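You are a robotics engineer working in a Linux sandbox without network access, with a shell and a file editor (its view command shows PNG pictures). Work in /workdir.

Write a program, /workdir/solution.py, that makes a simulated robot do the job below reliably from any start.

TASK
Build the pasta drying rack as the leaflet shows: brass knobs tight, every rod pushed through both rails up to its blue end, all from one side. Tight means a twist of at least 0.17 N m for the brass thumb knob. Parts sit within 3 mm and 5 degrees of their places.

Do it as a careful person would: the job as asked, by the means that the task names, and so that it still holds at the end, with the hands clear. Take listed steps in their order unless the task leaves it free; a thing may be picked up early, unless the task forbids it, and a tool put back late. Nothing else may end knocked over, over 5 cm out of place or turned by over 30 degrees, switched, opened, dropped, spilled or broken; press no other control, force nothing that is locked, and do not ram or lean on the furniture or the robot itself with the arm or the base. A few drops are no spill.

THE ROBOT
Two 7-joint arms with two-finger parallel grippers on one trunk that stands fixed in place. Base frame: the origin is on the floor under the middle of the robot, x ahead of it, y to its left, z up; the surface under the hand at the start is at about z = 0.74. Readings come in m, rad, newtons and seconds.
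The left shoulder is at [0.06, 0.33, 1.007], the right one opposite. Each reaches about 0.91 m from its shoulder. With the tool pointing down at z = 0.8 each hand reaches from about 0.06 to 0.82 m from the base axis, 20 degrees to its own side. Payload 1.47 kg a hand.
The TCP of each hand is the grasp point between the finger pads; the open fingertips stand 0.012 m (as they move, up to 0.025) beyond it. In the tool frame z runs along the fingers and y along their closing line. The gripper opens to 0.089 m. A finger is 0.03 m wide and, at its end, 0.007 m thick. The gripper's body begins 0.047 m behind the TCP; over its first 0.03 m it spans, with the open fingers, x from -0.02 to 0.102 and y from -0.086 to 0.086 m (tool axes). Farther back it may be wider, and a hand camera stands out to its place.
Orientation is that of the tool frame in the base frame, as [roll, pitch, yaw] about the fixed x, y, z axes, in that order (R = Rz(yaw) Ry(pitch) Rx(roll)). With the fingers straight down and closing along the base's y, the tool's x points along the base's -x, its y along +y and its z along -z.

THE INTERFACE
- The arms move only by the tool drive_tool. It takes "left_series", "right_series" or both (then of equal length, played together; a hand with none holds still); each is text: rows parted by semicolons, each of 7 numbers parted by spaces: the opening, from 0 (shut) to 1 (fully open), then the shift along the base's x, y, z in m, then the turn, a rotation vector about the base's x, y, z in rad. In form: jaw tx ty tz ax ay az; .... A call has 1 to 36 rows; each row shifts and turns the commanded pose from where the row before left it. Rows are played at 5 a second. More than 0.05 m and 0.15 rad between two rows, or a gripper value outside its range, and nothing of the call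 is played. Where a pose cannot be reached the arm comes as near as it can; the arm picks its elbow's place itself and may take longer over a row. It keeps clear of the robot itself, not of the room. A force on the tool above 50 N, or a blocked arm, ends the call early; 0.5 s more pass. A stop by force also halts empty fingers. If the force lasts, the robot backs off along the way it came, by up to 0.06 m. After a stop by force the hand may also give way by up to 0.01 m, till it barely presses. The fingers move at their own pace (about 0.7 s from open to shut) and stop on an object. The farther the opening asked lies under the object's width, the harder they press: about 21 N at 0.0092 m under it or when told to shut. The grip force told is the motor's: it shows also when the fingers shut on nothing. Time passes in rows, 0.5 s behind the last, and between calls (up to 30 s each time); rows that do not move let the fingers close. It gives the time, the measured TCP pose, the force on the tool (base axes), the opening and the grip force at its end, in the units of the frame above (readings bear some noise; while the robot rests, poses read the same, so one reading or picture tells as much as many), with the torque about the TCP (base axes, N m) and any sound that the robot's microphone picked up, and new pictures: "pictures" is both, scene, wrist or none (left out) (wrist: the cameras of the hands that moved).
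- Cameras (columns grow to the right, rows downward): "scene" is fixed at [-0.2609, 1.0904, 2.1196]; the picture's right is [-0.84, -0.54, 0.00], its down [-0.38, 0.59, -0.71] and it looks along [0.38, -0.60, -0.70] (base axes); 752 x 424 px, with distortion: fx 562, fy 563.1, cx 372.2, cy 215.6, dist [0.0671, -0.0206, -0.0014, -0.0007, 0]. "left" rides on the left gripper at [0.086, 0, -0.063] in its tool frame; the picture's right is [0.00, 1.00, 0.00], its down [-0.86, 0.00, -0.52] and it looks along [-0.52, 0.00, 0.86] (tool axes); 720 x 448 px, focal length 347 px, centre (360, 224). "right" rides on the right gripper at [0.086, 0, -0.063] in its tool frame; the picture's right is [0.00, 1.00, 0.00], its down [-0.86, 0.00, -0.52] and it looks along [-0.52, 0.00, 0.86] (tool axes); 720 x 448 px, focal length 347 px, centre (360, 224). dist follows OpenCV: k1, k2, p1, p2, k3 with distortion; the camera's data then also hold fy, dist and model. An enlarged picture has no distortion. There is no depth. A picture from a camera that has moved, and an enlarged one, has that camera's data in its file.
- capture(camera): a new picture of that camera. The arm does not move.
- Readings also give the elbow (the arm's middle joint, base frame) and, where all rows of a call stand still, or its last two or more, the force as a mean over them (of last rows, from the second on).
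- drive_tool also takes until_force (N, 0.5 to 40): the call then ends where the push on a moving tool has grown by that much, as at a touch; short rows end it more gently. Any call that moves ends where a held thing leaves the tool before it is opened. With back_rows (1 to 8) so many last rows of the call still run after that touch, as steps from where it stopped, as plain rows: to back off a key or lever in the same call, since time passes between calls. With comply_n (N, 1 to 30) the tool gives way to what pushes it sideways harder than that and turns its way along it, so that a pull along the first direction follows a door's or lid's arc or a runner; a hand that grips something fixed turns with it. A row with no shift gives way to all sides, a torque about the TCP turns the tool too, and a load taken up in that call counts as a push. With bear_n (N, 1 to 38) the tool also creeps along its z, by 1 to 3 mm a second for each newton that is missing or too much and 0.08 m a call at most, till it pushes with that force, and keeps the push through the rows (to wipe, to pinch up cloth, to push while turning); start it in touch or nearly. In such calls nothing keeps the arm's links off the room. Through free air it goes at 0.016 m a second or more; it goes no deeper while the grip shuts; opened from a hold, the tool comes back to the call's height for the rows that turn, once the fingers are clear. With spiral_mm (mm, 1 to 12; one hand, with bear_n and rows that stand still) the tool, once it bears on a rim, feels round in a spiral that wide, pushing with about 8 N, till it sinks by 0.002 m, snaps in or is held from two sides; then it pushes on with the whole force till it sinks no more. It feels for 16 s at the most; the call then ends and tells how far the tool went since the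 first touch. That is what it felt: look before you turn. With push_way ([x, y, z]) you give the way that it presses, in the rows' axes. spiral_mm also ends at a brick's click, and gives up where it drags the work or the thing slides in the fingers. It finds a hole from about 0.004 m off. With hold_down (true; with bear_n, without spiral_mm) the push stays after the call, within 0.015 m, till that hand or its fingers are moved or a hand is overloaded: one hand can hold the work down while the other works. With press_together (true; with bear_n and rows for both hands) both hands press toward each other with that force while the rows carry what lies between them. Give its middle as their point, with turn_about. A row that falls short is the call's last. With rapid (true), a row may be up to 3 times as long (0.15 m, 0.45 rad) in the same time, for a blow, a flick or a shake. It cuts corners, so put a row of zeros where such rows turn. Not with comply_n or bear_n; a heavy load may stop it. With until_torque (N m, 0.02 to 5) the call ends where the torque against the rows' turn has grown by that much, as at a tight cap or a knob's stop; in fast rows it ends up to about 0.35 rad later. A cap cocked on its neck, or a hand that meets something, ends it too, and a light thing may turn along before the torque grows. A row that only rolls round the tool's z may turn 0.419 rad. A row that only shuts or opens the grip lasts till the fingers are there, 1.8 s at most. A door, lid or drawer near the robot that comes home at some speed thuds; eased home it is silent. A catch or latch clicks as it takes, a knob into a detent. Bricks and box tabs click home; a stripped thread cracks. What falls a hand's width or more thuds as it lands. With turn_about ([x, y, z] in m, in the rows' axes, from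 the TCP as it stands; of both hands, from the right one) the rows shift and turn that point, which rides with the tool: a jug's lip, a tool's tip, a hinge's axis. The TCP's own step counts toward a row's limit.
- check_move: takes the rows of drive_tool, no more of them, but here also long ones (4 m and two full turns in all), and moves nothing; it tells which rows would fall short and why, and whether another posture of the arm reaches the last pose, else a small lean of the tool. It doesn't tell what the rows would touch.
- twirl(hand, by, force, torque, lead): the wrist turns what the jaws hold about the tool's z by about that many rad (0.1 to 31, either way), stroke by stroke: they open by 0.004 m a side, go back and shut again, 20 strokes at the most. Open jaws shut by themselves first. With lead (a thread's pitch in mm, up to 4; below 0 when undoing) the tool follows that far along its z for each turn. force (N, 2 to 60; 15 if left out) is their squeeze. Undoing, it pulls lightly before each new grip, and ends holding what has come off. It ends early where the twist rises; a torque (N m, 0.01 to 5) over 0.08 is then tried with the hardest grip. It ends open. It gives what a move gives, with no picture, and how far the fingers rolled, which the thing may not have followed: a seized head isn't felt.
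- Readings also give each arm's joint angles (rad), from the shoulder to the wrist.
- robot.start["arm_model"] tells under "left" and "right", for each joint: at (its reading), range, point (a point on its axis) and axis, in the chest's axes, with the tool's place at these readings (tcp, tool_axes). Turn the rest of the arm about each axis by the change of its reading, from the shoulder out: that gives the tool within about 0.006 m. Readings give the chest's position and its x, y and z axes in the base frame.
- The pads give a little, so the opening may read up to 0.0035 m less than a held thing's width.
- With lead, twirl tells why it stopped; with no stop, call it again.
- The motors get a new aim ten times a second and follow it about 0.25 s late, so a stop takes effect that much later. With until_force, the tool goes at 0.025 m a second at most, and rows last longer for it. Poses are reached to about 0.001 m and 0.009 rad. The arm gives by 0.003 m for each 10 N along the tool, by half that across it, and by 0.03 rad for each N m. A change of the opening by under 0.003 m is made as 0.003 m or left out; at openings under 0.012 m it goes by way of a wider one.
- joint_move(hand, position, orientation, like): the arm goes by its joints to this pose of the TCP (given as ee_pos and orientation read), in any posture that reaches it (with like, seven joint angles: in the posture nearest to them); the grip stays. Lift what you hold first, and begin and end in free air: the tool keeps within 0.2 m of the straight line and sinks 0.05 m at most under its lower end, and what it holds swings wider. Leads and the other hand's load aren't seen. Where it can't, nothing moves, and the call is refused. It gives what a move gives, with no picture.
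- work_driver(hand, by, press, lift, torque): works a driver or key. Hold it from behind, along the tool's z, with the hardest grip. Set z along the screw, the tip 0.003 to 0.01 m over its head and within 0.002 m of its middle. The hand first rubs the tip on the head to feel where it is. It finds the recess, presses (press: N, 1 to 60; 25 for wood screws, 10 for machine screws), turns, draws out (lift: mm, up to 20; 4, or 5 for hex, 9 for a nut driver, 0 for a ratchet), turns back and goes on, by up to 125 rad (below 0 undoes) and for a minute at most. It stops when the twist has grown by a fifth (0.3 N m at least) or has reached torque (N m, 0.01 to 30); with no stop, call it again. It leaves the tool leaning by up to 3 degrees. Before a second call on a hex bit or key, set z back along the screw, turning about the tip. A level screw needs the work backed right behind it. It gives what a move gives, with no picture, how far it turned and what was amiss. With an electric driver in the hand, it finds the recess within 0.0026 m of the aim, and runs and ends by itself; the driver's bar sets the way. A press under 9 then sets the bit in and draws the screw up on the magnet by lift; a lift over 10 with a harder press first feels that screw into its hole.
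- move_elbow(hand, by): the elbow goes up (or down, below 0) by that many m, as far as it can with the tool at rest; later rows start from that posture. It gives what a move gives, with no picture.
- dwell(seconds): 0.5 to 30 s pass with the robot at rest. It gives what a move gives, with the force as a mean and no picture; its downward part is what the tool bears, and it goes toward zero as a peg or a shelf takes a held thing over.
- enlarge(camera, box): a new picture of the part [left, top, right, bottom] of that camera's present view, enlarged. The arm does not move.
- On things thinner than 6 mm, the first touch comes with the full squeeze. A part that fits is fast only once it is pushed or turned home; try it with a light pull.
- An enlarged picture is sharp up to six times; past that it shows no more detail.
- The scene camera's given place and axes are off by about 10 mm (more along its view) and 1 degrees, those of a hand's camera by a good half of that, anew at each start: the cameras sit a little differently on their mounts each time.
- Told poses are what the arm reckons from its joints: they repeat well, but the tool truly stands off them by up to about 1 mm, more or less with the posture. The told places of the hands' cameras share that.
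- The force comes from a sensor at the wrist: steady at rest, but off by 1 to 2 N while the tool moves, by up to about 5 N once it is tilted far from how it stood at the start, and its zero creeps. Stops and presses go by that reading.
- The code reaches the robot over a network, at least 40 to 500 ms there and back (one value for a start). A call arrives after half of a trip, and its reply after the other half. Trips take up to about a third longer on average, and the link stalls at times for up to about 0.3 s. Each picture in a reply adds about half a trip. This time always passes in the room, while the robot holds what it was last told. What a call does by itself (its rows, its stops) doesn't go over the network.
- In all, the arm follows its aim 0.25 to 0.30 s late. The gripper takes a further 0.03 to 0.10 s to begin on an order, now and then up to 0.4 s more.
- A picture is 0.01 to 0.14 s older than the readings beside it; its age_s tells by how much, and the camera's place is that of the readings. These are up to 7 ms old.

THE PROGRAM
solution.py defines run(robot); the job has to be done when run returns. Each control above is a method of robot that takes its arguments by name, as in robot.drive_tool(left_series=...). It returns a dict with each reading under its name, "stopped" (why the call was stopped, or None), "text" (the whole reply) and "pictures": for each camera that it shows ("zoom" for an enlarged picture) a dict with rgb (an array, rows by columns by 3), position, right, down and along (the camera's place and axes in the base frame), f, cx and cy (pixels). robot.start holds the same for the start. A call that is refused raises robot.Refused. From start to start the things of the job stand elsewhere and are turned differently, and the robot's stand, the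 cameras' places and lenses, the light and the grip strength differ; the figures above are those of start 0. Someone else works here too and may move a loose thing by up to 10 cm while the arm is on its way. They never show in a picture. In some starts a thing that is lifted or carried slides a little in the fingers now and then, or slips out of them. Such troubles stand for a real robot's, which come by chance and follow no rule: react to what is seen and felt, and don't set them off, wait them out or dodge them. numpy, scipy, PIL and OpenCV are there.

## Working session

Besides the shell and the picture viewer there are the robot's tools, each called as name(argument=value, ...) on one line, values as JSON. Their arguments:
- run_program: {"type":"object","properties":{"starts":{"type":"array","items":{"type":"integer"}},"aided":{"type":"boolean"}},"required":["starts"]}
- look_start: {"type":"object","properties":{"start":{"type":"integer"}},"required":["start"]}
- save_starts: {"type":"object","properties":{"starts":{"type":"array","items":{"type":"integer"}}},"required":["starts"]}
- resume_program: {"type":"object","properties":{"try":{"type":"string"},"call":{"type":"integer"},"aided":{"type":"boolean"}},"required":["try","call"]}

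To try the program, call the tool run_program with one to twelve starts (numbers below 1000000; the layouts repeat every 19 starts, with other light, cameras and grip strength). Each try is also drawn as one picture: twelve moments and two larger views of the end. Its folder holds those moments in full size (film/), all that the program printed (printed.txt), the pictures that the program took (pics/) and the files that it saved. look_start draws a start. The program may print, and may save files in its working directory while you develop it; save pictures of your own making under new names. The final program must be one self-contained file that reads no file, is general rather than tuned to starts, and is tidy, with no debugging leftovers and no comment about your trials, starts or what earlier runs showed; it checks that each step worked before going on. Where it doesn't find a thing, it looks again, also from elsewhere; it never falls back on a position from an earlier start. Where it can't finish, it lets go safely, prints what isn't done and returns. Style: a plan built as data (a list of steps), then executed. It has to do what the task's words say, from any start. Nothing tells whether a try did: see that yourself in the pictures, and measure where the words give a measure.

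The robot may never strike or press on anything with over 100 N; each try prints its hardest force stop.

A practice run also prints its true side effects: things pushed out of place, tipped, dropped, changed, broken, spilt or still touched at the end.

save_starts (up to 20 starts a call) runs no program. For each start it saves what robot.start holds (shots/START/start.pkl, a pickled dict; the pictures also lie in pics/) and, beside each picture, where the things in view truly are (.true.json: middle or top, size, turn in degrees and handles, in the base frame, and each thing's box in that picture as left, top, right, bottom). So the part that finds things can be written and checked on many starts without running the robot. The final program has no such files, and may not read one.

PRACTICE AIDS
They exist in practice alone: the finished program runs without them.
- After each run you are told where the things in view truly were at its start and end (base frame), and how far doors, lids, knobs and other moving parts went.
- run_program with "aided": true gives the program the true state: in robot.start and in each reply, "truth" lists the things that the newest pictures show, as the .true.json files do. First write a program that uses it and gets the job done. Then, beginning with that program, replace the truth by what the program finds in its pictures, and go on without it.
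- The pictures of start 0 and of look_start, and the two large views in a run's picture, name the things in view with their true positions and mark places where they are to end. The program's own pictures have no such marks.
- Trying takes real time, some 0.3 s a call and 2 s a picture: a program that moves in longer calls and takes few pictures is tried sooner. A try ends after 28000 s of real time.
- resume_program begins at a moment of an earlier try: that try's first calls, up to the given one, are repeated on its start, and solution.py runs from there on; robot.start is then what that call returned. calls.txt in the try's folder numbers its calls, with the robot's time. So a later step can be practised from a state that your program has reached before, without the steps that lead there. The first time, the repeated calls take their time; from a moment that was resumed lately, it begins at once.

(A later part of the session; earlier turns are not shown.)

```bash
cd /workdir && ls && ls runs && cat dev/explib.py && cat dev/e5.py && ls runs/010_start0 runs/010_start0/pics | head -80
```

```text
dev
mont.py
pics
runs
shots
show.sh
solution.py
start0
tab.py
002_start0
003_start0
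004_start0
005_start0
005_start19
005_start38
006_start0
007_start0
008_start0
009_start0
009_start19
009_start38
010_start0
import numpy as np, pickle, time
from scipy.spatial.transform import Rotation as Rot
np.set_printoptions(precision=4,suppress=True,linewidth=200)
DOWN=Rot.from_euler('xyz',[np.pi,0,np.pi])
def rz(a): return Rot.from_rotvec([0,0,np.radians(a)])
def ry(a): return Rot.from_rotvec([0,np.radians(a),0])
def rx(a): return Rot.from_rotvec([np.radians(a),0,0])
def ori(yaw=0,tilt=0): return rz(yaw)*ry(-tilt)*DOWN
class Bot:
    def __init__(s,robot):
        s.robot=robot; s.r=robot.start; s.log=[]
        s.jaw={h:(0 if s.r[h+'_grip_force']>5 else min(1,s.r[h+'_finger_gap']/.0889)) for h in('left','right')}
        s.cmd={h:s.pose(h) for h in ('left','right')}
    def pose(s,h):
        return np.array(s.r[h+'_ee_pos']), Rot.from_euler('xyz',s.r[h+'_orientation'])
    def take(s,r,h=None,tag='',reset=False):
        if 'left_ee_pos' in r: s.r=r
        if h:
            rr=s.r;p,R=s.pose(h)
            print(tag,'t',rr['time'],h[0],rr[h+'_ee_pos'],'err',((p-s.cmd[h][0])*1e3).round(1),((R*s.cmd[h][1].inv()).as_rotvec()*1e3).round(),'F',rr[h+'_contact_force'],'T',rr[h+'_wrist_torque'],'gap',rr[h+'_finger_gap'],rr[h+'_grip_force'],'stop',r.get('stopped'))
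            extra=[l for l in r['text'].split('\n') if not any(l.startswith(k) for k in ('time','left_','right_','chest')) and 'joints allow' not in l and not l.startswith('stopped in')]
            if extra: print('    ',extra,{k:r[k] for k in r if not k.startswith(('left','right','chest','time','text','stopped','pictures','truth'))})
            if reset or r.get('stopped'): s.cmd[h]=s.pose(h)
        return r
    def go(s,h,p=None,R=None,jaw=None,pic='none',step=0.045,astep=0.14,tag='',**kw):
        p0,R0=s.cmd[h]
        R=R0 if R is None else R
        p=p0 if p is None else p
        d=np.array(p)-p0; w=(R*R0.inv()).as_rotvec()
        n=min(36,int(max(np.linalg.norm(d)/step,np.linalg.norm(w)/astep))+1)
        return s.rel(h,d,w,n,jaw,pic,tag,**kw)
    def rel(s,h,d=(0,0,0),w=(0,0,0),n=1,jaw=None,pic='none',tag='',**kw):
        if jaw is not None: s.jaw[h]=jaw
        row=' '.join('%.6f'%v for v in [s.jaw[h],*(np.array(d)/n),*(np.array(w)/n)])
        s.cmd[h]=(s.cmd[h][0]+d,Rot.from_rotvec(w)*s.cmd[h][1])
        return s.take(s.robot.drive_tool(**{h+'_series':';'.join([row]*n),'pictures':pic},**kw),h,tag,reset='bear_n' in kw or 'comply_n' in kw)
    def snap(s,h,box=None,tag=''):
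        r=s.robot.capture(camera=h) if box is None else s.robot.enlarge(camera=h,box=[int(v) for v in box])
        p=r['pictures'][h if box is None else 'zoom']
        s.log.append(dict(tag=tag,hand=h,box=box,pic=p,read={k:v for k,v in s.r.items() if k not in('pictures','text')},truth=r.get('truth')))
        s.truth=r.get('truth')
        return p
    def show(s,word):
        t=s.truth
        t=t['things'] if isinstance(t,dict) else t
        print('   TRUTH',[(x['centre'],x['yaw'],x['tilt']) for x in t if word in x['name']])
        return [x for x in t if word in x['name']]
    def save(s,name='log.pkl'):
        pickle.dump(s.log,open(name,'wb'))
    def look(s,h,p=None,R=None,tag='',box=None,jaw=None):
        if p is not None or R is not None: s.go(h,p,R,jaw=jaw)
        r=s.rel(h,n=2,pic='wrist',tag='look '+tag)
        s.truth=r.get('truth')
        s.log.append(dict(tag=tag,hand=h,box=None,pic=r['pictures'][h],read={k:v for k,v in s.r.items() if k not in('pictures','text')},truth=r.get('truth')))
        if box is not None: s.snap(h,box,tag+'z')
def campose(target,dist,yaw=0,tilt=0,view=(-0.45,0,0.89)):
    R=ori(yaw,tilt)
    v=np.array(view)/np.linalg.norm(view)
    return np.array(target)-dist*R.apply(v)-R.apply([0.086,0,-0.063]),R
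_out=open('out.txt','w',buffering=1)
def print(*a): _out.write(' '.join(str(x) for x in a)[:330]+'\n')
def angles(R,h):
    M=(R*DOWN.inv()).as_euler('ZYX',degrees=True)
    yaw=M[0]
    yaw=(yaw+60)%360-60 if h=='left' else (yaw+330)%360-330
    return yaw,-M[1]
def to(s,h,p=None,yaw=None,tilt=None,jaw=None,step=0.048,pic='none',tag='',**kw):
    p0,R0=s.cmd[h];y0,t0=angles(R0,h)
    p=p0 if p is None else np.array(p,float);yaw=y0 if yaw is None else yaw;tilt=t0 if tilt is None else tilt
    if jaw is not None: s.jaw[h]=jaw
    n=min(36,int(max(np.linalg.norm(p-p0)/step,np.radians(np.hypot(yaw-y0,tilt-t0))/0.14))+1)
    rows=[];Rp=R0
    for i in range(1,n+1):
        R=ori(y0+(yaw-y0)*i/n,t0+(tilt-t0)*i/n)
        rows.append(' '.join('%.6f'%v for v in [s.jaw[h],*((p-p0)/n),*(R*Rp.inv()).as_rotvec()]));Rp=R
    s.cmd[h]=(p,Rp)
    r=s.take(s.robot.drive_tool(**{h+'_series':';'.join(rows),'pictures':pic},**kw),h,tag)
    if 'out of reach' in r['text']: print(s.r[h+'_joint angles']); s.save(); raise SystemExit
    return r
Bot.to=to
def run(robot):
  b=Bot(robot)
  try:
    h='left'
    c=np.array([0.5043,-0.0069,0.768]);yaw=-14.03
    b.to(h,[0.42,0.2,1.06])
    b.take(robot.joint_move(hand=h,position=[0.45,0.2,1.05],orientation=list(ori(180).as_euler('xyz')),like=[0.3,0,0,1.8,0,1.5,0.3]),h,'jm')
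    b.cmd[h]=(np.array([0.45,0.2,1.05]),ori(180))
    for (x,y,a),sy in zip([(0.4864,0.1826,3.15),(0.532,0.248,3)],[-1,1]):
        g=np.array([x,y,0.768])
        b.to(h,[x,y+0.02,1.0],a+180,0,jaw=0.42)
        b.to(h,[x,y+0.02,0.86])
        b.to(h,[x,y,0.82])
        b.to(h,g,step=0.03)
        b.rel(h,jaw=0,tag='grip')
        b.look(h,tag='railgrip')
        b.to(h,g+[0,0.03,0.22],tag='lift')
        seat=c+rz(yaw).apply([0,sy*.085,0.921-0.768])
        b.to(h,seat+[0,0,0.06],yaw+180)
        b.to(h,seat+[0,0,0.042])
        b.look(h,tag='hover')
        b.rel(h,[0,0,-0.047],n=10,until_force=6,tag='down')
        print('rest above seat',b.pose(h)[0]-seat)
        b.rel(h,jaw=0.42,tag='open')
        b.to(h,seat+[0,0,0.09],yaw+180,0)
        b.look(h,tag='after');b.show('rail');b.show('leg')
    g=np.array([0.348,0.365,0.767])
    b.to(h,g+[-0.03,-0.03,0.25],90,jaw=0.5)
    b.to(h,g+[-0.03,-0.03,0.05])
    b.to(h,g+[0,0,0.03],60)
    b.to(h,g,step=0.02)
    b.rel(h,jaw=0,tag='grip')
    b.look(h,tag='knobgrip')
    b.to(h,g+[-0.04,-0.03,0.06],90)
    b.to(h,g+[-0.04,-0.03,0.22],tag='lift')
    seat=c+rz(yaw).apply([-.128,.085,0.767+0.179-0.768])
    b.to(h,seat+[0,0,0.04],120)
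    b.to(h,seat+[0,0,0.018])
    b.look(h,tag='hover',box=[260,200,460,400])
    b.rel(h,[0,0,-0.02],n=10,until_force=4,tag='down')
    print('rest above seat',b.pose(h)[0]-seat)
    b.look(h,tag='on',box=[260,200,460,400])
    b.take(robot.twirl(hand=h,by=12.6,force=20,torque=0.25,lead=1.0),h,'twirl')
    print('rest above seat',b.pose(h)[0]-seat,b.r[h+'_joint angles'])
    b.snap(h,[260,200,460,400]);b.show('knob')
  except SystemExit: pass
  b.save()
runs/010_start0:
calls.txt
film
film.png
log.pkl
out.txt
pics
printed.txt
solution.py

runs/010_start0/pics:
085_left.json
085_left.png
094_left.json
094_left.png
099_left.json
099_left.png
104_left.json
104_left.png
111_left.json
111_left.png
115_left.json
115_left.png
120_left.json
120_left.png
127_left.json
127_left.png
133_left.json
133_left.png
134_zoom.json
134_zoom.png
136_left.json
136_left.png
137_zoom.json
137_zoom.png
140_zoom.json
140_zoom.png
```

```bash
cd /workdir && cat dev/v0.py && cat dev/cal1.py && cat mont.py show.sh tab.py
```

```text
import numpy as np, cv2, pickle
from scipy.spatial.transform import Rotation as Rot
from scipy.optimize import least_squares
from scipy.ndimage import map_coordinates, gaussian_filter1d
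np.set_printoptions(precision=4,suppress=True,linewidth=200)
def T(R=np.eye(3),p=(0,0,0)):
    M=np.eye(4);M[:3,:3]=R;M[:3,3]=p;return M
def se3(v): return T(Rot.from_rotvec(v[3:6]).as_matrix(),v[:3])
def ap(M,P): return np.asarray(P)@M[:3,:3].T+M[:3,3]
a=np.radians(31.2)
MOUNT=T(np.array([[0,1,0],[-np.cos(a),0,-np.sin(a)],[-np.sin(a),0,np.cos(a)]]).T,[0.086,0,-0.063])
class View:
    def __init__(s,e,mode='mix'):
        p=e['pic'];h=e['hand'];r=e['read']
        s.rgb=p['rgb'];s.f,s.cx,s.cy=p['f'],p['cx'],p['cy']
        C=Rot.from_matrix(np.array([p['right'],p['down'],p['along']]).T).as_matrix()
        told=T(C,p['position'])@np.linalg.inv(MOUNT)
        if mode=='cam': s.tool=told
        elif mode=='mix': s.tool=T(told[:3,:3],r[h+'_ee_pos'])
        else: s.tool=T(Rot.from_euler('xyz',r[h+'_orientation']).as_matrix(),r[h+'_ee_pos'])
        s.img=s.rgb.astype(np.float32)
    def cam(s,X): return s.tool@X
    def proj(s,P,X,fs=1,c=(0,0)):
        Q=ap(np.linalg.inv(s.cam(X)),P)
        return Q[...,:2]/Q[...,2:]*s.f*fs+[s.cx-0.5+c[0],s.cy-0.5+c[1]]
    def ray(s,uv,X):
        M=s.cam(X); d=np.r_[(np.array(uv)-[s.cx-.5,s.cy-.5])/s.f,1]; return M[:3,3],M[:3,:3]@d
    def plane(s,uv,X,z):
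        o,d=s.ray(uv,X); return o+d*(z-o[2])/d[2]
def seek(view,uv,n,reach):
    k=np.arange(-reach,reach+.01,.5)
    t=np.stack([-n[:,1],n[:,0]],1)
    prof=0
    for o in (-1.5,0,1.5):
        xy=uv[:,None]+n[:,None]*k[None,:,None]+o*t[:,None]
        prof=prof+cv2.remap(view.img,xy[...,0].astype('f4'),xy[...,1].astype('f4'),cv2.INTER_LINEAR,borderMode=cv2.BORDER_REPLICATE)/3
    g=np.linalg.norm(gaussian_filter1d(prof,1.5,axis=1,order=1),axis=2)
    i=np.clip(g.argmax(1),1,len(k)-2);r=np.arange(len(uv))
    a,b,c=g[r,i-1],g[r,i],g[r,i+1]
    off=k[i]+.5*np.clip(.5*(a-c)/(a-2*b+c-1e-9),-1,1)
    H,W=view.img.shape[:2]
    ok=(uv[:,0]>3)&(uv[:,0]<W-4)&(uv[:,1]>3)&(uv[:,1]<H-4)&(b>3)&(prof.max(2).min(1)>25)
    return off,ok
import sys; sys.path.insert(0,'dev')
from v0 import *
L=pickle.load(open('runs/004_start0/log.pkl','rb'))
def rect(a,b,n=30):
    P=[];D=[]
    s=np.linspace(-.93,.93,n)
    for sg in(1,-1):
        P+=[(a*u,sg*b,0) for u in s];D+=[(1,0,0)]*n
        P+=[(sg*a,b*u,0) for u in s];D+=[(0,1,0)]*n
    return np.array(P),np.array(D,float)
def calib(V,x,free_f=0,quiet=False):
    def model(x):
        P,D=rect(.15,.11);B=se3(np.r_[x[6:9],0,0,x[9]]);return ap(B,P),D@B[:3,:3].T
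    for reach in (14,10,6,4,3,3):
        X=MOUNT@se3(x[:6]);P,D=model(x);obs=[]
        for v in V:
            uv=v.proj(P,X,1+x[10],x[11:13]);t=v.proj(P+D*1e-3,X,1+x[10],x[11:13])-uv;t/=np.linalg.norm(t,axis=1)[:,None];n=np.stack([t[:,1],-t[:,0]],1)
            off,ok=seek(v,uv,n,reach);obs.append((uv+n*off[:,None],n,ok))
        def res(x,split=False):
            X=MOUNT@se3(x[:6]);P,D=model(x)
            r=[((v.proj(P,X,1+x[10],x[11:13])-q)*n).sum(1)[ok] for v,(q,n,ok) in zip(V,obs)]
            return r if split else np.concatenate(r+[x[10:13]*(1e-3 if free_f else 1e5)])
        x=least_squares(res,x,loss='cauchy',f_scale=reach/5,x_scale='jac').x
    if not quiet: print(free_f,'cam mm',x[:3]*1e3,'deg',np.degrees(x[3:6]),'base',x[6:9],np.degrees(x[9]),x[10:], 'med',np.array([np.median(abs(r)) for r in res(x,True)]).round(2))
    return x
if __name__=='__main__':
  for mode in ('cam','mix','tcp'):
    for free_f in (0,1):
        V=[View(e,mode) for e in L if e['tag']=='cal']
        x=np.r_[np.zeros(6),0.504,-0.007,0.768,np.radians(-14),0,0,0]
        print(mode,end=' ');x=calib(V,x,free_f)
  print([(i,e['tag']) for i,e in enumerate(L)])
  for e in L:
    if e['box'] is None:
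        a,b=View(e,'cam'),View(e,'tcp');d=np.linalg.inv(b.tool)@a.tool
        print(e['tag'],(a.tool[:3,3]-b.tool[:3,3])*1e3,Rot.from_matrix(a.tool[:3,:3]@b.tool[:3,:3].T).as_rotvec()*1e3)
import sys
from PIL import Image, ImageDraw
def mont(files,out,cols=2,rot=False,scale=1):
    ims=[Image.open(f).convert('RGB') for f in files]
    if rot: ims=[i.rotate(180) for i in ims]
    ims=[i.resize((int(i.width*scale),int(i.height*scale)),Image.LANCZOS) if scale!=1 else i for i in ims]
    w=max(i.width for i in ims);h=max(i.height for i in ims)
    W=Image.new('RGB',(w*cols,h*((len(ims)+cols-1)//cols)))
    for k,im in enumerate(ims):
        ImageDraw.Draw(im).text((3,3),files[k].split('/')[-1],fill=(255,255,0))
        W.paste(im,(w*(k%cols),h*(k//cols)))
    W.save(out)
if __name__=='__main__':
    a=sys.argv[1:]
    o=dict(cols=2,rot=False,scale=1)
    while a[0].startswith('-'):
        k=a.pop(0)
        if k=='-c': o['cols']=int(a.pop(0))
        if k=='-r': o['rot']=True
        if k=='-s': o['scale']=float(a.pop(0))
    mont(a[1:],a[0],**o)
#!/bin/bash
d=${1:-$(ls -d runs/* | tail -1)}; echo $d; grep -v "^ t " $d/out.txt | sed 's/stopped in row/S/; s/the force on the tool changed.*/FORCE/' | cut -c1-${2:-260}
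import json,pickle
for i in range(19):
    th={}
    for c in ['scene','left','right']:
        for t in json.load(open(f'shots/{i}/pics/000_{c}.true.json'))['things']:
            th[(t['name'],tuple(t['centre']))]=t
    d=pickle.load(open(f'shots/{i}/start.pkl','rb'))
    print('==',i,d['left_ee_pos'],d['right_ee_pos'],d['chest position'], 'f',d['pictures']['left']['f'],d['pictures']['right']['f'], 'dist' in d['pictures']['left'])
    by={}
    for (n,c),t in sorted(th.items()): by.setdefault(n,[]).append(t)
    for n,l in by.items():
        if 'rod' in n or 'leg' in n: print('  ',n,len(l),l[0]['centre'],l[-1]['centre'],l[0]['yaw'])
        else: print('  ',n,[(t['centre'],t['yaw']) for t in l])
```

```bash
cd /workdir && ./show.sh runs/010_start0 && cd runs/010_start0/pics && python3 ../../../mont.py -c 3 -s 0.75 /workdir/pics/m.png 094_left.png 099_left.png 120_left.png 127_left.png 133_left.png 134_zoom.png 136_left.png 137_zoom.png 140_zoom.png
```

```text
runs/010_start0
jm t 120.9 l [0.4495, 0.2003, 1.0498] err [ 29.5   0.3 -10.2] [   -7.     5. -2897.] F [0.1, -0.1, -0.2] T [0.01, 0.01, 0.0] gap 0.0439 0.0 stop None
grip t 126.2 l [0.486, 0.1831, 0.768] err [-0.4  0.5  0. ] [ 1.  2. -3.] F [0.2, 0.0, -0.2] T [0.05, -0.08, 0.0] gap 0.0179 21.1 stop None
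look railgrip t 127.2 l [0.486, 0.1831, 0.768] err [-0.4  0.5  0. ] [ 0.  4. -4.] F [0.3, -0.2, -0.3] T [0.04, 0.04, -0.01] gap 0.0179 20.5 stop None
lift t 128.8 l [0.4865, 0.2127, 0.987] err [ 0.1  0.1 -1. ] [ 1.  4. -4.] F [0.4, -0.3, -1.2] T [0.05, 0.05, 0.0] gap 0.0179 20.7 stop None
look hover t 132.5 l [0.4832, -0.0891, 0.9628] err [-0.5  0.3 -0.2] [-3.  3.  4.] F [0.2, -0.1, -0.8] T [0.02, 0.03, -0.01] gap 0.0179 20.6 stop None
down t 135.5 l [0.4842, -0.0894, 0.921] err [ 0.5 -0.   5. ] [-2.  0.  4.] F [-0.1, 0.0, 0.5] T [0.03, -0.12, 0.01] gap 0.0179 21.1 stop S 10 (left hand): FORCE
rest above seat [ 0.0005 -0.      0.    ]
open t 136.7 l [0.4836, -0.0889, 0.9211] err [-0.6  0.5  0.1] [0. 0. 0.] F [0.1, 0.0, 0.1] T [0.01, 0.01, -0.01] gap 0.0377 0.0 stop None
look after t 138.6 l [0.4832, -0.0885, 1.0107] err [-0.5  0.9 -0.3] [-2.  3. -3.] F [0.1, -0.3, 0.0] T [0.05, 0.02, -0.01] gap 0.0377 0.0 stop None
   TRUTH [([0.484, -0.09, 0.906], -104.0, 0), ([0.532, 0.248, 0.753], -87.0, 0)]
   TRUTH [([0.608, -0.12, 0.84], -104.0, 0), ([0.649, 0.045, 0.84], -104.0, 0), ([0.359, -0.058, 0.84], -105.0, 0), ([0.4, 0.107, 0.84], -104.0, 0)]
grip t 145.0 l [0.5309, 0.2487, 0.7672] err [-1.1  0.7 -0.8] [-0. -2. -5.] F [0.1, 0.1, -0.1] T [0.03, 0.04, -0.01] gap 0.0179 20.7 stop None
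look railgrip t 145.9 l [0.531, 0.2486, 0.7672] err [-1.   0.6 -0.8] [-1. -2. -5.] F [0.1, 0.0, -0.1] T [0.01, 0.07, -0.01] gap 0.0179 20.6 stop None
lift t 147.7 l [0.5311, 0.2787, 0.9882] err [-0.9  0.7  0.2] [-1. -2. -5.] F [0.0, 0.0, -0.3] T [0.01, -0.01, -0.01] gap 0.0179 20.7 stop None
look hover t 151.1 l [0.524, 0.0757, 0.9626] err [-0.9  0.1 -0.4] [ 3.  3. -3.] F [0.1, -0.3, -1.0] T [0.05, 0.01, -0.01] gap 0.0179 20.7 stop None
down t 154.0 l [0.5243, 0.0757, 0.9202] err [-0.6  0.1  4.2] [ 2.  2. -3.] F [-0.1, -0.3, 0.6] T [0.01, -0.07, -0.02] gap 0.0179 21.1 stop S 10 (left hand): FORCE
rest above seat [-0.0006  0.0001 -0.0008]
open t 155.0 l [0.5243, 0.0757, 0.9203] err [0.  0.  0.1] [0. 0. 0.] F [0.2, -0.2, 0.1] T [0.04, 0.03, -0.02] gap 0.0377 0.0 stop None
look after t 156.9 l [0.5249, 0.0757, 1.0106] err [-0.   0.1 -0.4] [ 2.  2. -3.] F [0.1, -0.2, 0.0] T [0.03, 0.01, -0.02] gap 0.0377 0.1 stop None
   TRUTH [([0.484, -0.09, 0.906], -104.0, 0), ([0.525, 0.075, 0.906], -104.0, 0)]
   TRUTH [([0.608, -0.12, 0.84], -104.0, 0), ([0.649, 0.045, 0.84], -104.0, 0), ([0.359, -0.058, 0.84], -105.0, 0), ([0.4, 0.107, 0.84], -104.0, 0)]
grip t 164.8 l [0.3476, 0.3649, 0.7669] err [-0.4 -0.1 -0.1] [ 1.  5. -2.] F [0.1, -0.2, 0.1] T [0.04, -0.02, -0.01] gap 0.0237 20.8 stop None
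look knobgrip t 165.8 l [0.3476, 0.3649, 0.7669] err [-0.4 -0.1 -0.1] [ 1.  5. -2.] F [0.1, -0.1, 0.0] T [0.02, -0.01, -0.01] gap 0.0237 20.7 stop None
lift t 169.4 l [0.3086, 0.3354, 0.9869] err [ 0.6  0.4 -0.1] [-2. -2. -5.] F [0.0, 0.0, -0.4] T [0.02, -0.01, -0.01] gap 0.0237 20.8 stop None
look hover t 173.7 l [0.4005, 0.1055, 0.9637] err [-0.2 -1.1 -0.3] [-4.  2. -4.] F [0.1, 0.1, -0.4] T [-0.01, 0.01, -0.01] gap 0.0237 21.2 stop None
down t 176.2 l [0.4014, 0.1058, 0.9515] err [ 0.7 -0.8  7.5] [-3. -0. -2.] F [0.4, 0.2, 0.0] T [0.01, 0.02, 0.0] gap 0.0231 21.1 stop S 9 (left hand): FORCE
rest above seat [ 0.0007 -0.0008  0.0055]
look on t 177.2 l [0.4007, 0.1066, 0.9517] err [-0.7  0.8  0.2] [0. 0. 0.] F [0.4, -0.5, -0.3] T [0.05, 0.01, -0.01] gap 0.0231 21.0 stop None
twirl t 225.2 l [0.4005, 0.1062, 0.9499] err [-0.9  0.4 -1.6] [ -4.  -2. -31.] F [0.2, -0.1, 0.1] T [0.01, 0.03, -0.02] gap 0.0351 0.0 stop None
     ['fingers rolled: 12.601', 'strokes: 6'] {'fingers rolled': 12.601, 'strokes': 6}
rest above seat [-0.0002 -0.0004  0.0039] [0.356, -0.195, 0.213, 2.299, 0.056, 1.028, -0.545]
   TRUTH [([0.416, 0.459, 0.747], -19.0, 0), ([0.401, 0.107, 0.93], 14.0, 0)]
```

View /workdir/pics/m.png

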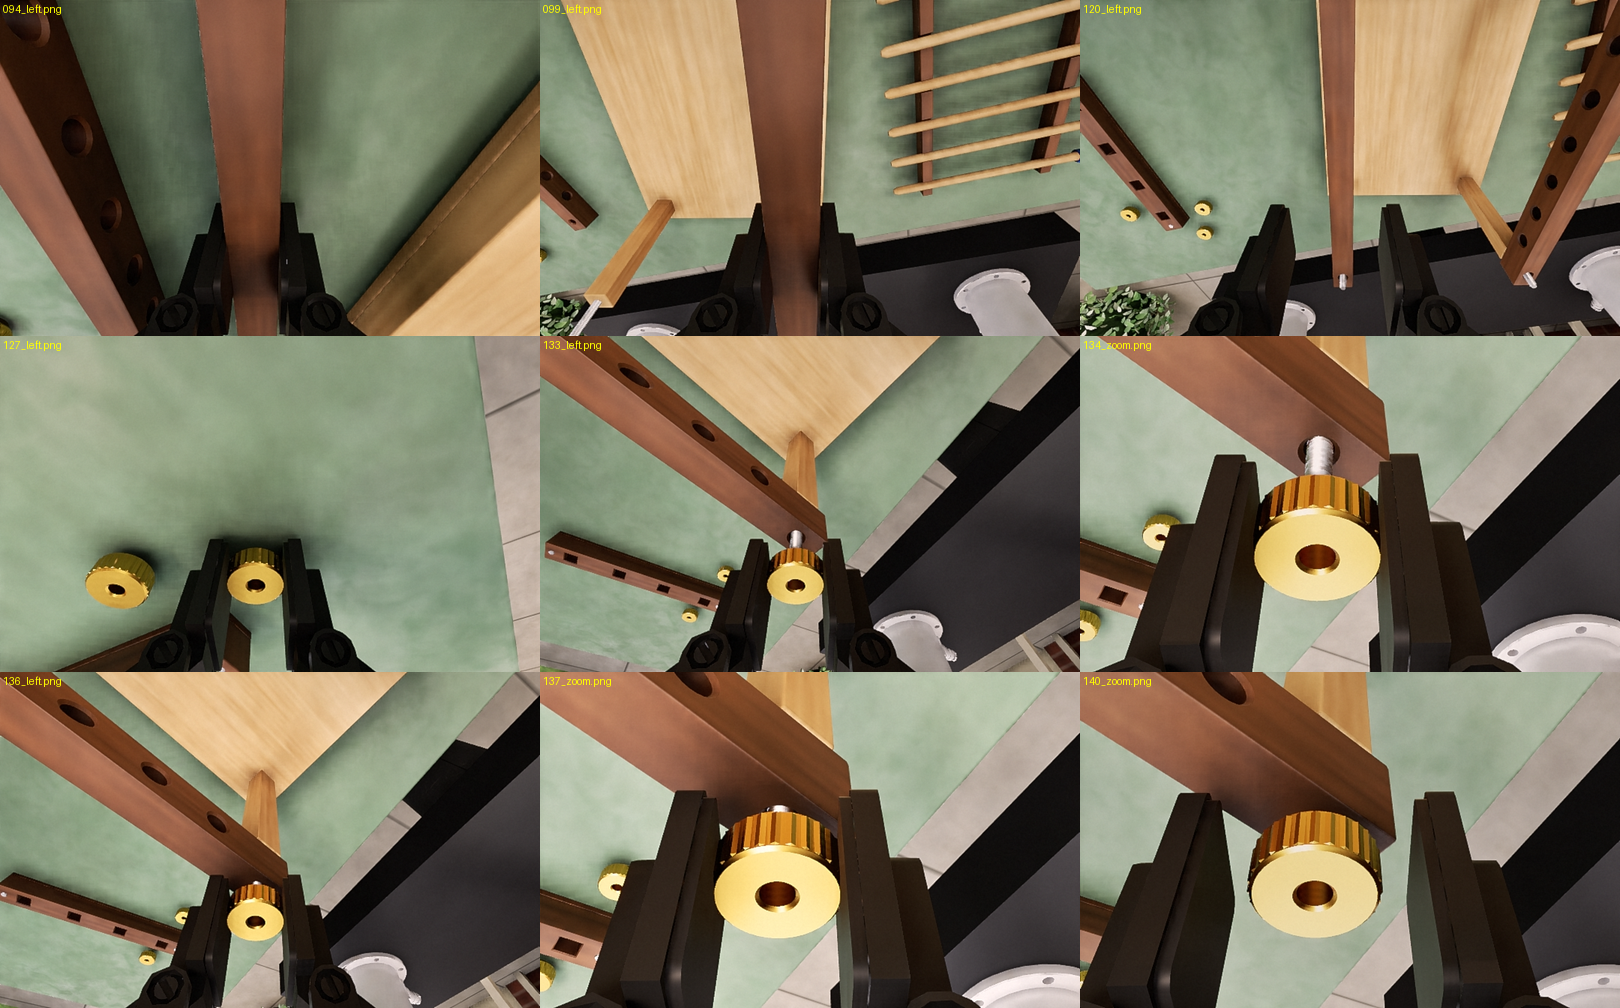

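```bash
cd /workdir && python3 tab.py | cut -c1-230
```

```text
== 0 [0.4563, 0.2428, 1.0216] [0.3567, -0.162, 1.0924] [0.0001, -0.0, 1.0071] f 347.0 347.0 False
   brass thumb knob [([0.348, 0.365, 0.747], -41.0), ([0.416, 0.459, 0.747], -19.0)]
   drying rod 7 [0.344, -0.287, 0.759] [0.596, -0.287, 0.759] 180.0
   pasta rack base [([0.504, -0.007, 0.754], -104.0)]
   rack leg 4 [0.408, 0.395, 0.836] [0.588, 0.395, 0.836] -90.0
   rack rail [([0.487, 0.182, 0.753], -87.0), ([0.532, 0.248, 0.753], -87.0)]
== 1 [0.4369, 0.1532, 1.0255] [0.4017, -0.2291, 1.0325] [0.0, -0.0001, 1.0068] f 347.0 347.0 False
   brass thumb knob [([0.378, 0.265, 0.747], 23.0), ([0.595, 0.442, 0.747], 177.0)]
   drying rod 7 [0.344, -0.337, 0.759] [0.596, -0.337, 0.759] 180.0
   pasta rack base [([0.437, -0.077, 0.754], -84.0)]
   rack leg 4 [0.408, 0.345, 0.836] [0.588, 0.345, 0.836] -90.0
   rack rail [([0.422, 0.171, 0.753], -81.0), ([0.446, 0.11, 0.753], -92.0)]
== 2 [0.4343, 0.1599, 1.0728] [0.4115, -0.2129, 1.0289] [-0.0, -0.0001, 1.0072] f 347.0 347.0 False
   brass thumb knob [([0.431, 0.319, 0.747], -153.0), ([0.806, 0.309, 0.747], -89.0)]
   drying rod 7 [0.444, -0.337, 0.759] [0.696, -0.337, 0.759] 180.0
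   pasta rack base [([0.532, -0.046, 0.754], -83.0)]
   rack leg 4 [0.508, 0.345, 0.836] [0.688, 0.345, 0.836] -90.0
   rack rail [([0.539, 0.213, 0.753], -95.0), ([0.593, 0.136, 0.753], -81.0)]
== 3 [0.4191, 0.198, 1.0413] [0.4403, -0.1431, 1.0577] [0.0001, -0.0001, 1.007] f 347.0 347.0 False
   brass thumb knob [([0.531, 0.367, 0.747], 70.0), ([0.711, 0.346, 0.747], 137.0)]
   drying rod 7 [0.444, -0.237, 0.759] [0.696, -0.237, 0.759] 180.0
   pasta rack base [([0.569, 0.012, 0.754], -92.0)]
   rack leg 4 [0.508, 0.445, 0.836] [0.688, 0.445, 0.836] -90.0
   rack rail [([0.386, 0.021, 0.753], 179.0), ([0.533, 0.318, 0.753], -89.0)]
== 4 [0.424, 0.1851, 1.0624] [0.5466, -0.198, 0.9864] [-0.0001, -0.0002, 1.0071] f 347.0 347.0 False
   brass thumb knob [([0.534, 0.502, 0.747], -139.0), ([0.542, 0.34, 0.747], -50.0)]
   drying rod 7 [0.444, -0.287, 0.759] [0.696, -0.287, 0.759] 180.0
   pasta rack base [([0.599, 0.02, 0.754], -95.0)]
   rack leg 4 [0.508, 0.395, 0.836] [0.688, 0.395, 0.836] -90.0
   rack rail [([0.563, 0.187, 0.753], -90.0), ([0.649, 0.273, 0.753], -89.0)]
== 5 [0.4149, 0.2039, 1.0695] [0.4166, -0.2019, 1.0692] [0.0003, -0.0001, 1.007] f 347.0 347.0 False
   brass thumb knob [([0.288, 0.379, 0.747], 109.0), ([0.453, 0.418, 0.747], 9.0)]
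   drying rod 7 [0.344, -0.337, 0.759] [0.596, -0.337, 0.759] 180.0
   pasta rack base [([0.508, -0.057, 0.754], -93.0)]
   rack leg 4 [0.408, 0.345, 0.836] [0.588, 0.345, 0.836] -90.0
   rack rail [([0.483, 0.116, 0.753], -93.0), ([0.507, 0.17, 0.753], -86.0)]
== 6 [0.4693, 0.2752, 0.9936] [0.3755, -0.11, 1.0839] [-0.0001, 0.0002, 1.0069] f 347.0 347.0 False
   brass thumb knob [([0.34, 0.258, 0.747], -89.0), ([0.792, 0.291, 0.747], 1.0)]
   drying rod 7 [0.394, -0.237, 0.759] [0.646, -0.237, 0.759] 180.0
   pasta rack base [([0.496, 0.035, 0.754], -83.0)]
   rack leg 4 [0.458, 0.445, 0.836] [0.638, 0.445, 0.836] -90.0
   rack rail [([0.523, 0.295, 0.753], -90.0), ([0.55, 0.254, 0.753], -88.0)]
== 7 [0.4542, 0.2811, 0.9852] [0.4432, -0.1341, 1.0241] [-0.0, 0.0, 1.0071] f 347.0 347.0 False
   brass thumb knob [([0.448, 0.388, 0.747], 110.0), ([0.565, 0.445, 0.747], -101.0)]
   drying rod 7 [0.444, -0.287, 0.759] [0.696, -0.287, 0.759] 180.0
   pasta rack base [([0.534, 0.036, 0.754], -95.0)]
   rack leg 4 [0.508, 0.395, 0.836] [0.688, 0.395, 0.836] -90.0
   rack rail [([0.568, 0.195, 0.753], -87.0), ([0.576, 0.236, 0.753], -91.0)]
== 8 [0.4383, 0.1481, 1.048] [0.3811, -0.2632, 1.0781] [0.0, 0.0, 1.007] f 347.0 347.0 False
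   brass thumb knob [([0.448, 0.319, 0.747], -94.0), ([0.851, 0.277, 0.747], -64.0)]
   drying rod 7 [0.494, -0.387, 0.759] [0.746, -0.387, 0.759] 180.0
   pasta rack base [([0.627, -0.106, 0.754], -97.0)]
   rack leg 4 [0.558, 0.295, 0.836] [0.738, 0.295, 0.836] -90.0
   rack rail [([0.562, 0.066, 0.753], -95.0), ([0.572, 0.172, 0.753], -72.0)]
== 9 [0.5774, 0.2481, 1.0002] [0.4081, -0.2183, 1.0948] [-0.0001, -0.0001, 1.0069] f 347.0 347.0 False
   brass thumb knob [([0.347, 0.427, 0.747], 60.0), ([0.487, 0.286, 0.747], -10.0)]
   drying rod 7 [0.394, -0.337, 0.759] [0.646, -0.337, 0.759] 180.0
   pasta rack base [([0.531, -0.054, 0.754], -75.0)]
   rack leg 4 [0.458, 0.345, 0.836] [0.638, 0.345, 0.836] -90.0
   rack rail [([0.56, 0.213, 0.753], -81.0), ([0.592, 0.138, 0.753], -97.0)]
== 10 [0.4449, 0.2185, 1.0164] [0.6011, -0.2059, 0.9849] [0.0001, -0.0001, 1.0071] f 347.0 347.0 False
   brass thumb knob [([0.424, 0.274, 0.747], 82.0), ([0.463, 0.418, 0.747], 147.0)]
   drying rod 7 [0.444, -0.337, 0.759] [0.696, -0.337, 0.759] 180.0
   pasta rack base [([0.574, -0.033, 0.754], -96.0)]
   rack leg 4 [0.508, 0.345, 0.836] [0.688, 0.345, 0.836] -90.0
   rack rail [([0.589, 0.141, 0.753], -82.0), ([0.627, 0.226, 0.753], -82.0)]
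== 11 [0.438, 0.1503, 1.01] [0.42, -0.1951, 1.0795] [0.0, -0.0001, 1.0071] f 347.0 347.0 False
   brass thumb knob [([0.59, 0.343, 0.747], 80.0), ([0.781, 0.33, 0.747], 103.0)]
   drying rod 7 [0.494, -0.287, 0.759] [0.746, -0.287, 0.759] 180.0
   pasta rack base [([0.604, -0.03, 0.754], -97.0)]
   rack leg 4 [0.558, 0.395, 0.836] [0.738, 0.395, 0.836] -90.0
   rack rail [([0.563, 0.146, 0.753], -91.0), ([0.599, 0.228, 0.753], -77.0)]
== 12 [0.4843, 0.2251, 1.0085] [0.4482, -0.1154, 1.0053] [0.0001, -0.0001, 1.007] f 347.0 347.0 False
   brass thumb knob [([0.586, 0.347, 0.747], -169.0), ([0.7, 0.296, 0.747], -167.0)]
   drying rod 7 [0.444, -0.287, 0.759] [0.696, -0.287, 0.759] 180.0
   pasta rack base [([0.568, 0.008, 0.754], -103.0)]
   rack leg 4 [0.508, 0.395, 0.836] [0.688, 0.395, 0.836] -90.0
   rack rail [([0.521, 0.286, 0.753], -92.0), ([0.599, 0.206, 0.753], -91.0)]
== 13 [0.4605, 0.2697, 1.0028] [0.361, -0.1521, 1.0848] [-0.0, 0.0001, 1.0071] f 347.0 347.0 False
   brass thumb knob [([0.451, 0.25, 0.747], 101.0), ([0.462, 0.192, 0.747], 149.0)]
   drying rod 7 [0.444, -0.287, 0.759] [0.696, -0.287, 0.759] 180.0
   pasta rack base [([0.611, 0.009, 0.754], -95.0)]
   rack leg 4 [0.508, 0.395, 0.836] [0.688, 0.395, 0.836] -90.0
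   rack rail [([0.651, 0.269, 0.753], 70.0), ([0.745, 0.18, 0.753], -92.0)]
== 14 [0.4756, 0.2623, 0.9855] [0.4325, -0.1654, 1.0488] [0.0, 0.0001, 1.0069] f 347.0 347.0 False
   brass thumb knob [([0.603, 0.376, 0.747], -45.0), ([0.668, 0.358, 0.747], -73.0)]
   drying rod 7 [0.494, -0.237, 0.759] [0.746, -0.237, 0.759] 180.0
   pasta rack base [([0.631, 0.036, 0.754], -89.0)]
   rack leg 4 [0.558, 0.445, 0.836] [0.738, 0.445, 0.836] -90.0
   rack rail [([0.559, 0.246, 0.753], -93.0), ([0.652, 0.311, 0.753], -91.0)]
== 15 [0.4428, 0.3804, 1.0141] [0.4496, -0.1098, 1.0395] [0.0001, -0.0002, 1.0071] f 347.0 347.0 False
   brass thumb knob [([0.393, 0.355, 0.747], 34.0), ([0.826, 0.457, 0.747], 70.0)]
   drying rod 7 [0.444, -0.187, 0.759] [0.696, -0.187, 0.759] 180.0
   pasta rack base [([0.611, 0.089, 0.754], -101.0)]
   rack leg 4 [0.508, 0.495, 0.836] [0.688, 0.495, 0.836] -90.0
   rack rail [([0.579, 0.285, 0.753], -95.0), ([0.582, 0.368, 0.753], -99.0)]
== 16 [0.4289, 0.1739, 1.0345] [0.4356, -0.1565, 0.9923] [-0.0, 0.0, 1.0068] f 347.0 347.0 False
   brass thumb knob [([0.329, 0.299, 0.747], 56.0), ([0.541, 0.431, 0.747], 166.0)]
   drying rod 7 [0.344, -0.337, 0.759] [0.596, -0.337, 0.759] 180.0
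   pasta rack base [([0.435, -0.025, 0.754], -93.0)]
   rack leg 4 [0.408, 0.345, 0.836] [0.588, 0.345, 0.836] -90.0
   rack rail [([0.477, 0.215, 0.753], -90.0), ([0.499, 0.14, 0.753], -86.0)]
== 17 [0.4123, 0.2105, 1.0223] [0.4411, -0.139, 1.0385] [0.0001, 0.0001, 1.0071] f 347.0 347.0 False
   brass thumb knob [([0.375, 0.28, 0.747], -50.0), ([0.648, 0.5, 0.747], -27.0)]
   drying rod 7 [0.394, -0.237, 0.759] [0.646, -0.237, 0.759] 180.0
   pasta rack base [([0.538, 0.011, 0.754], -88.0)]
   rack leg 4 [0.458, 0.445, 0.836] [0.638, 0.445, 0.836] -90.0
   rack rail [([0.559, 0.23, 0.753], -89.0), ([0.582, 0.286, 0.753], -88.0)]
== 18 [0.3778, 0.102, 1.0792] [0.429, -0.173, 1.0179] [-0.0002, 0.0001, 1.0071] f 347.0 347.0 False
   brass thumb knob [([0.558, 0.455, 0.747], 58.0), ([0.67, 0.138, 0.747], -17.0)]
   drying rod 7 [0.394, -0.337, 0.759] [0.646, -0.337, 0.759] 180.0
   pasta rack base [([0.486, -0.044, 0.754], -82.0)]
   rack leg 4 [0.458, 0.345, 0.836] [0.638, 0.345, 0.836] -90.0
   rack rail [([0.478, 0.195, 0.753], -87.0), ([0.487, 0.135, 0.753], -87.0)]
```

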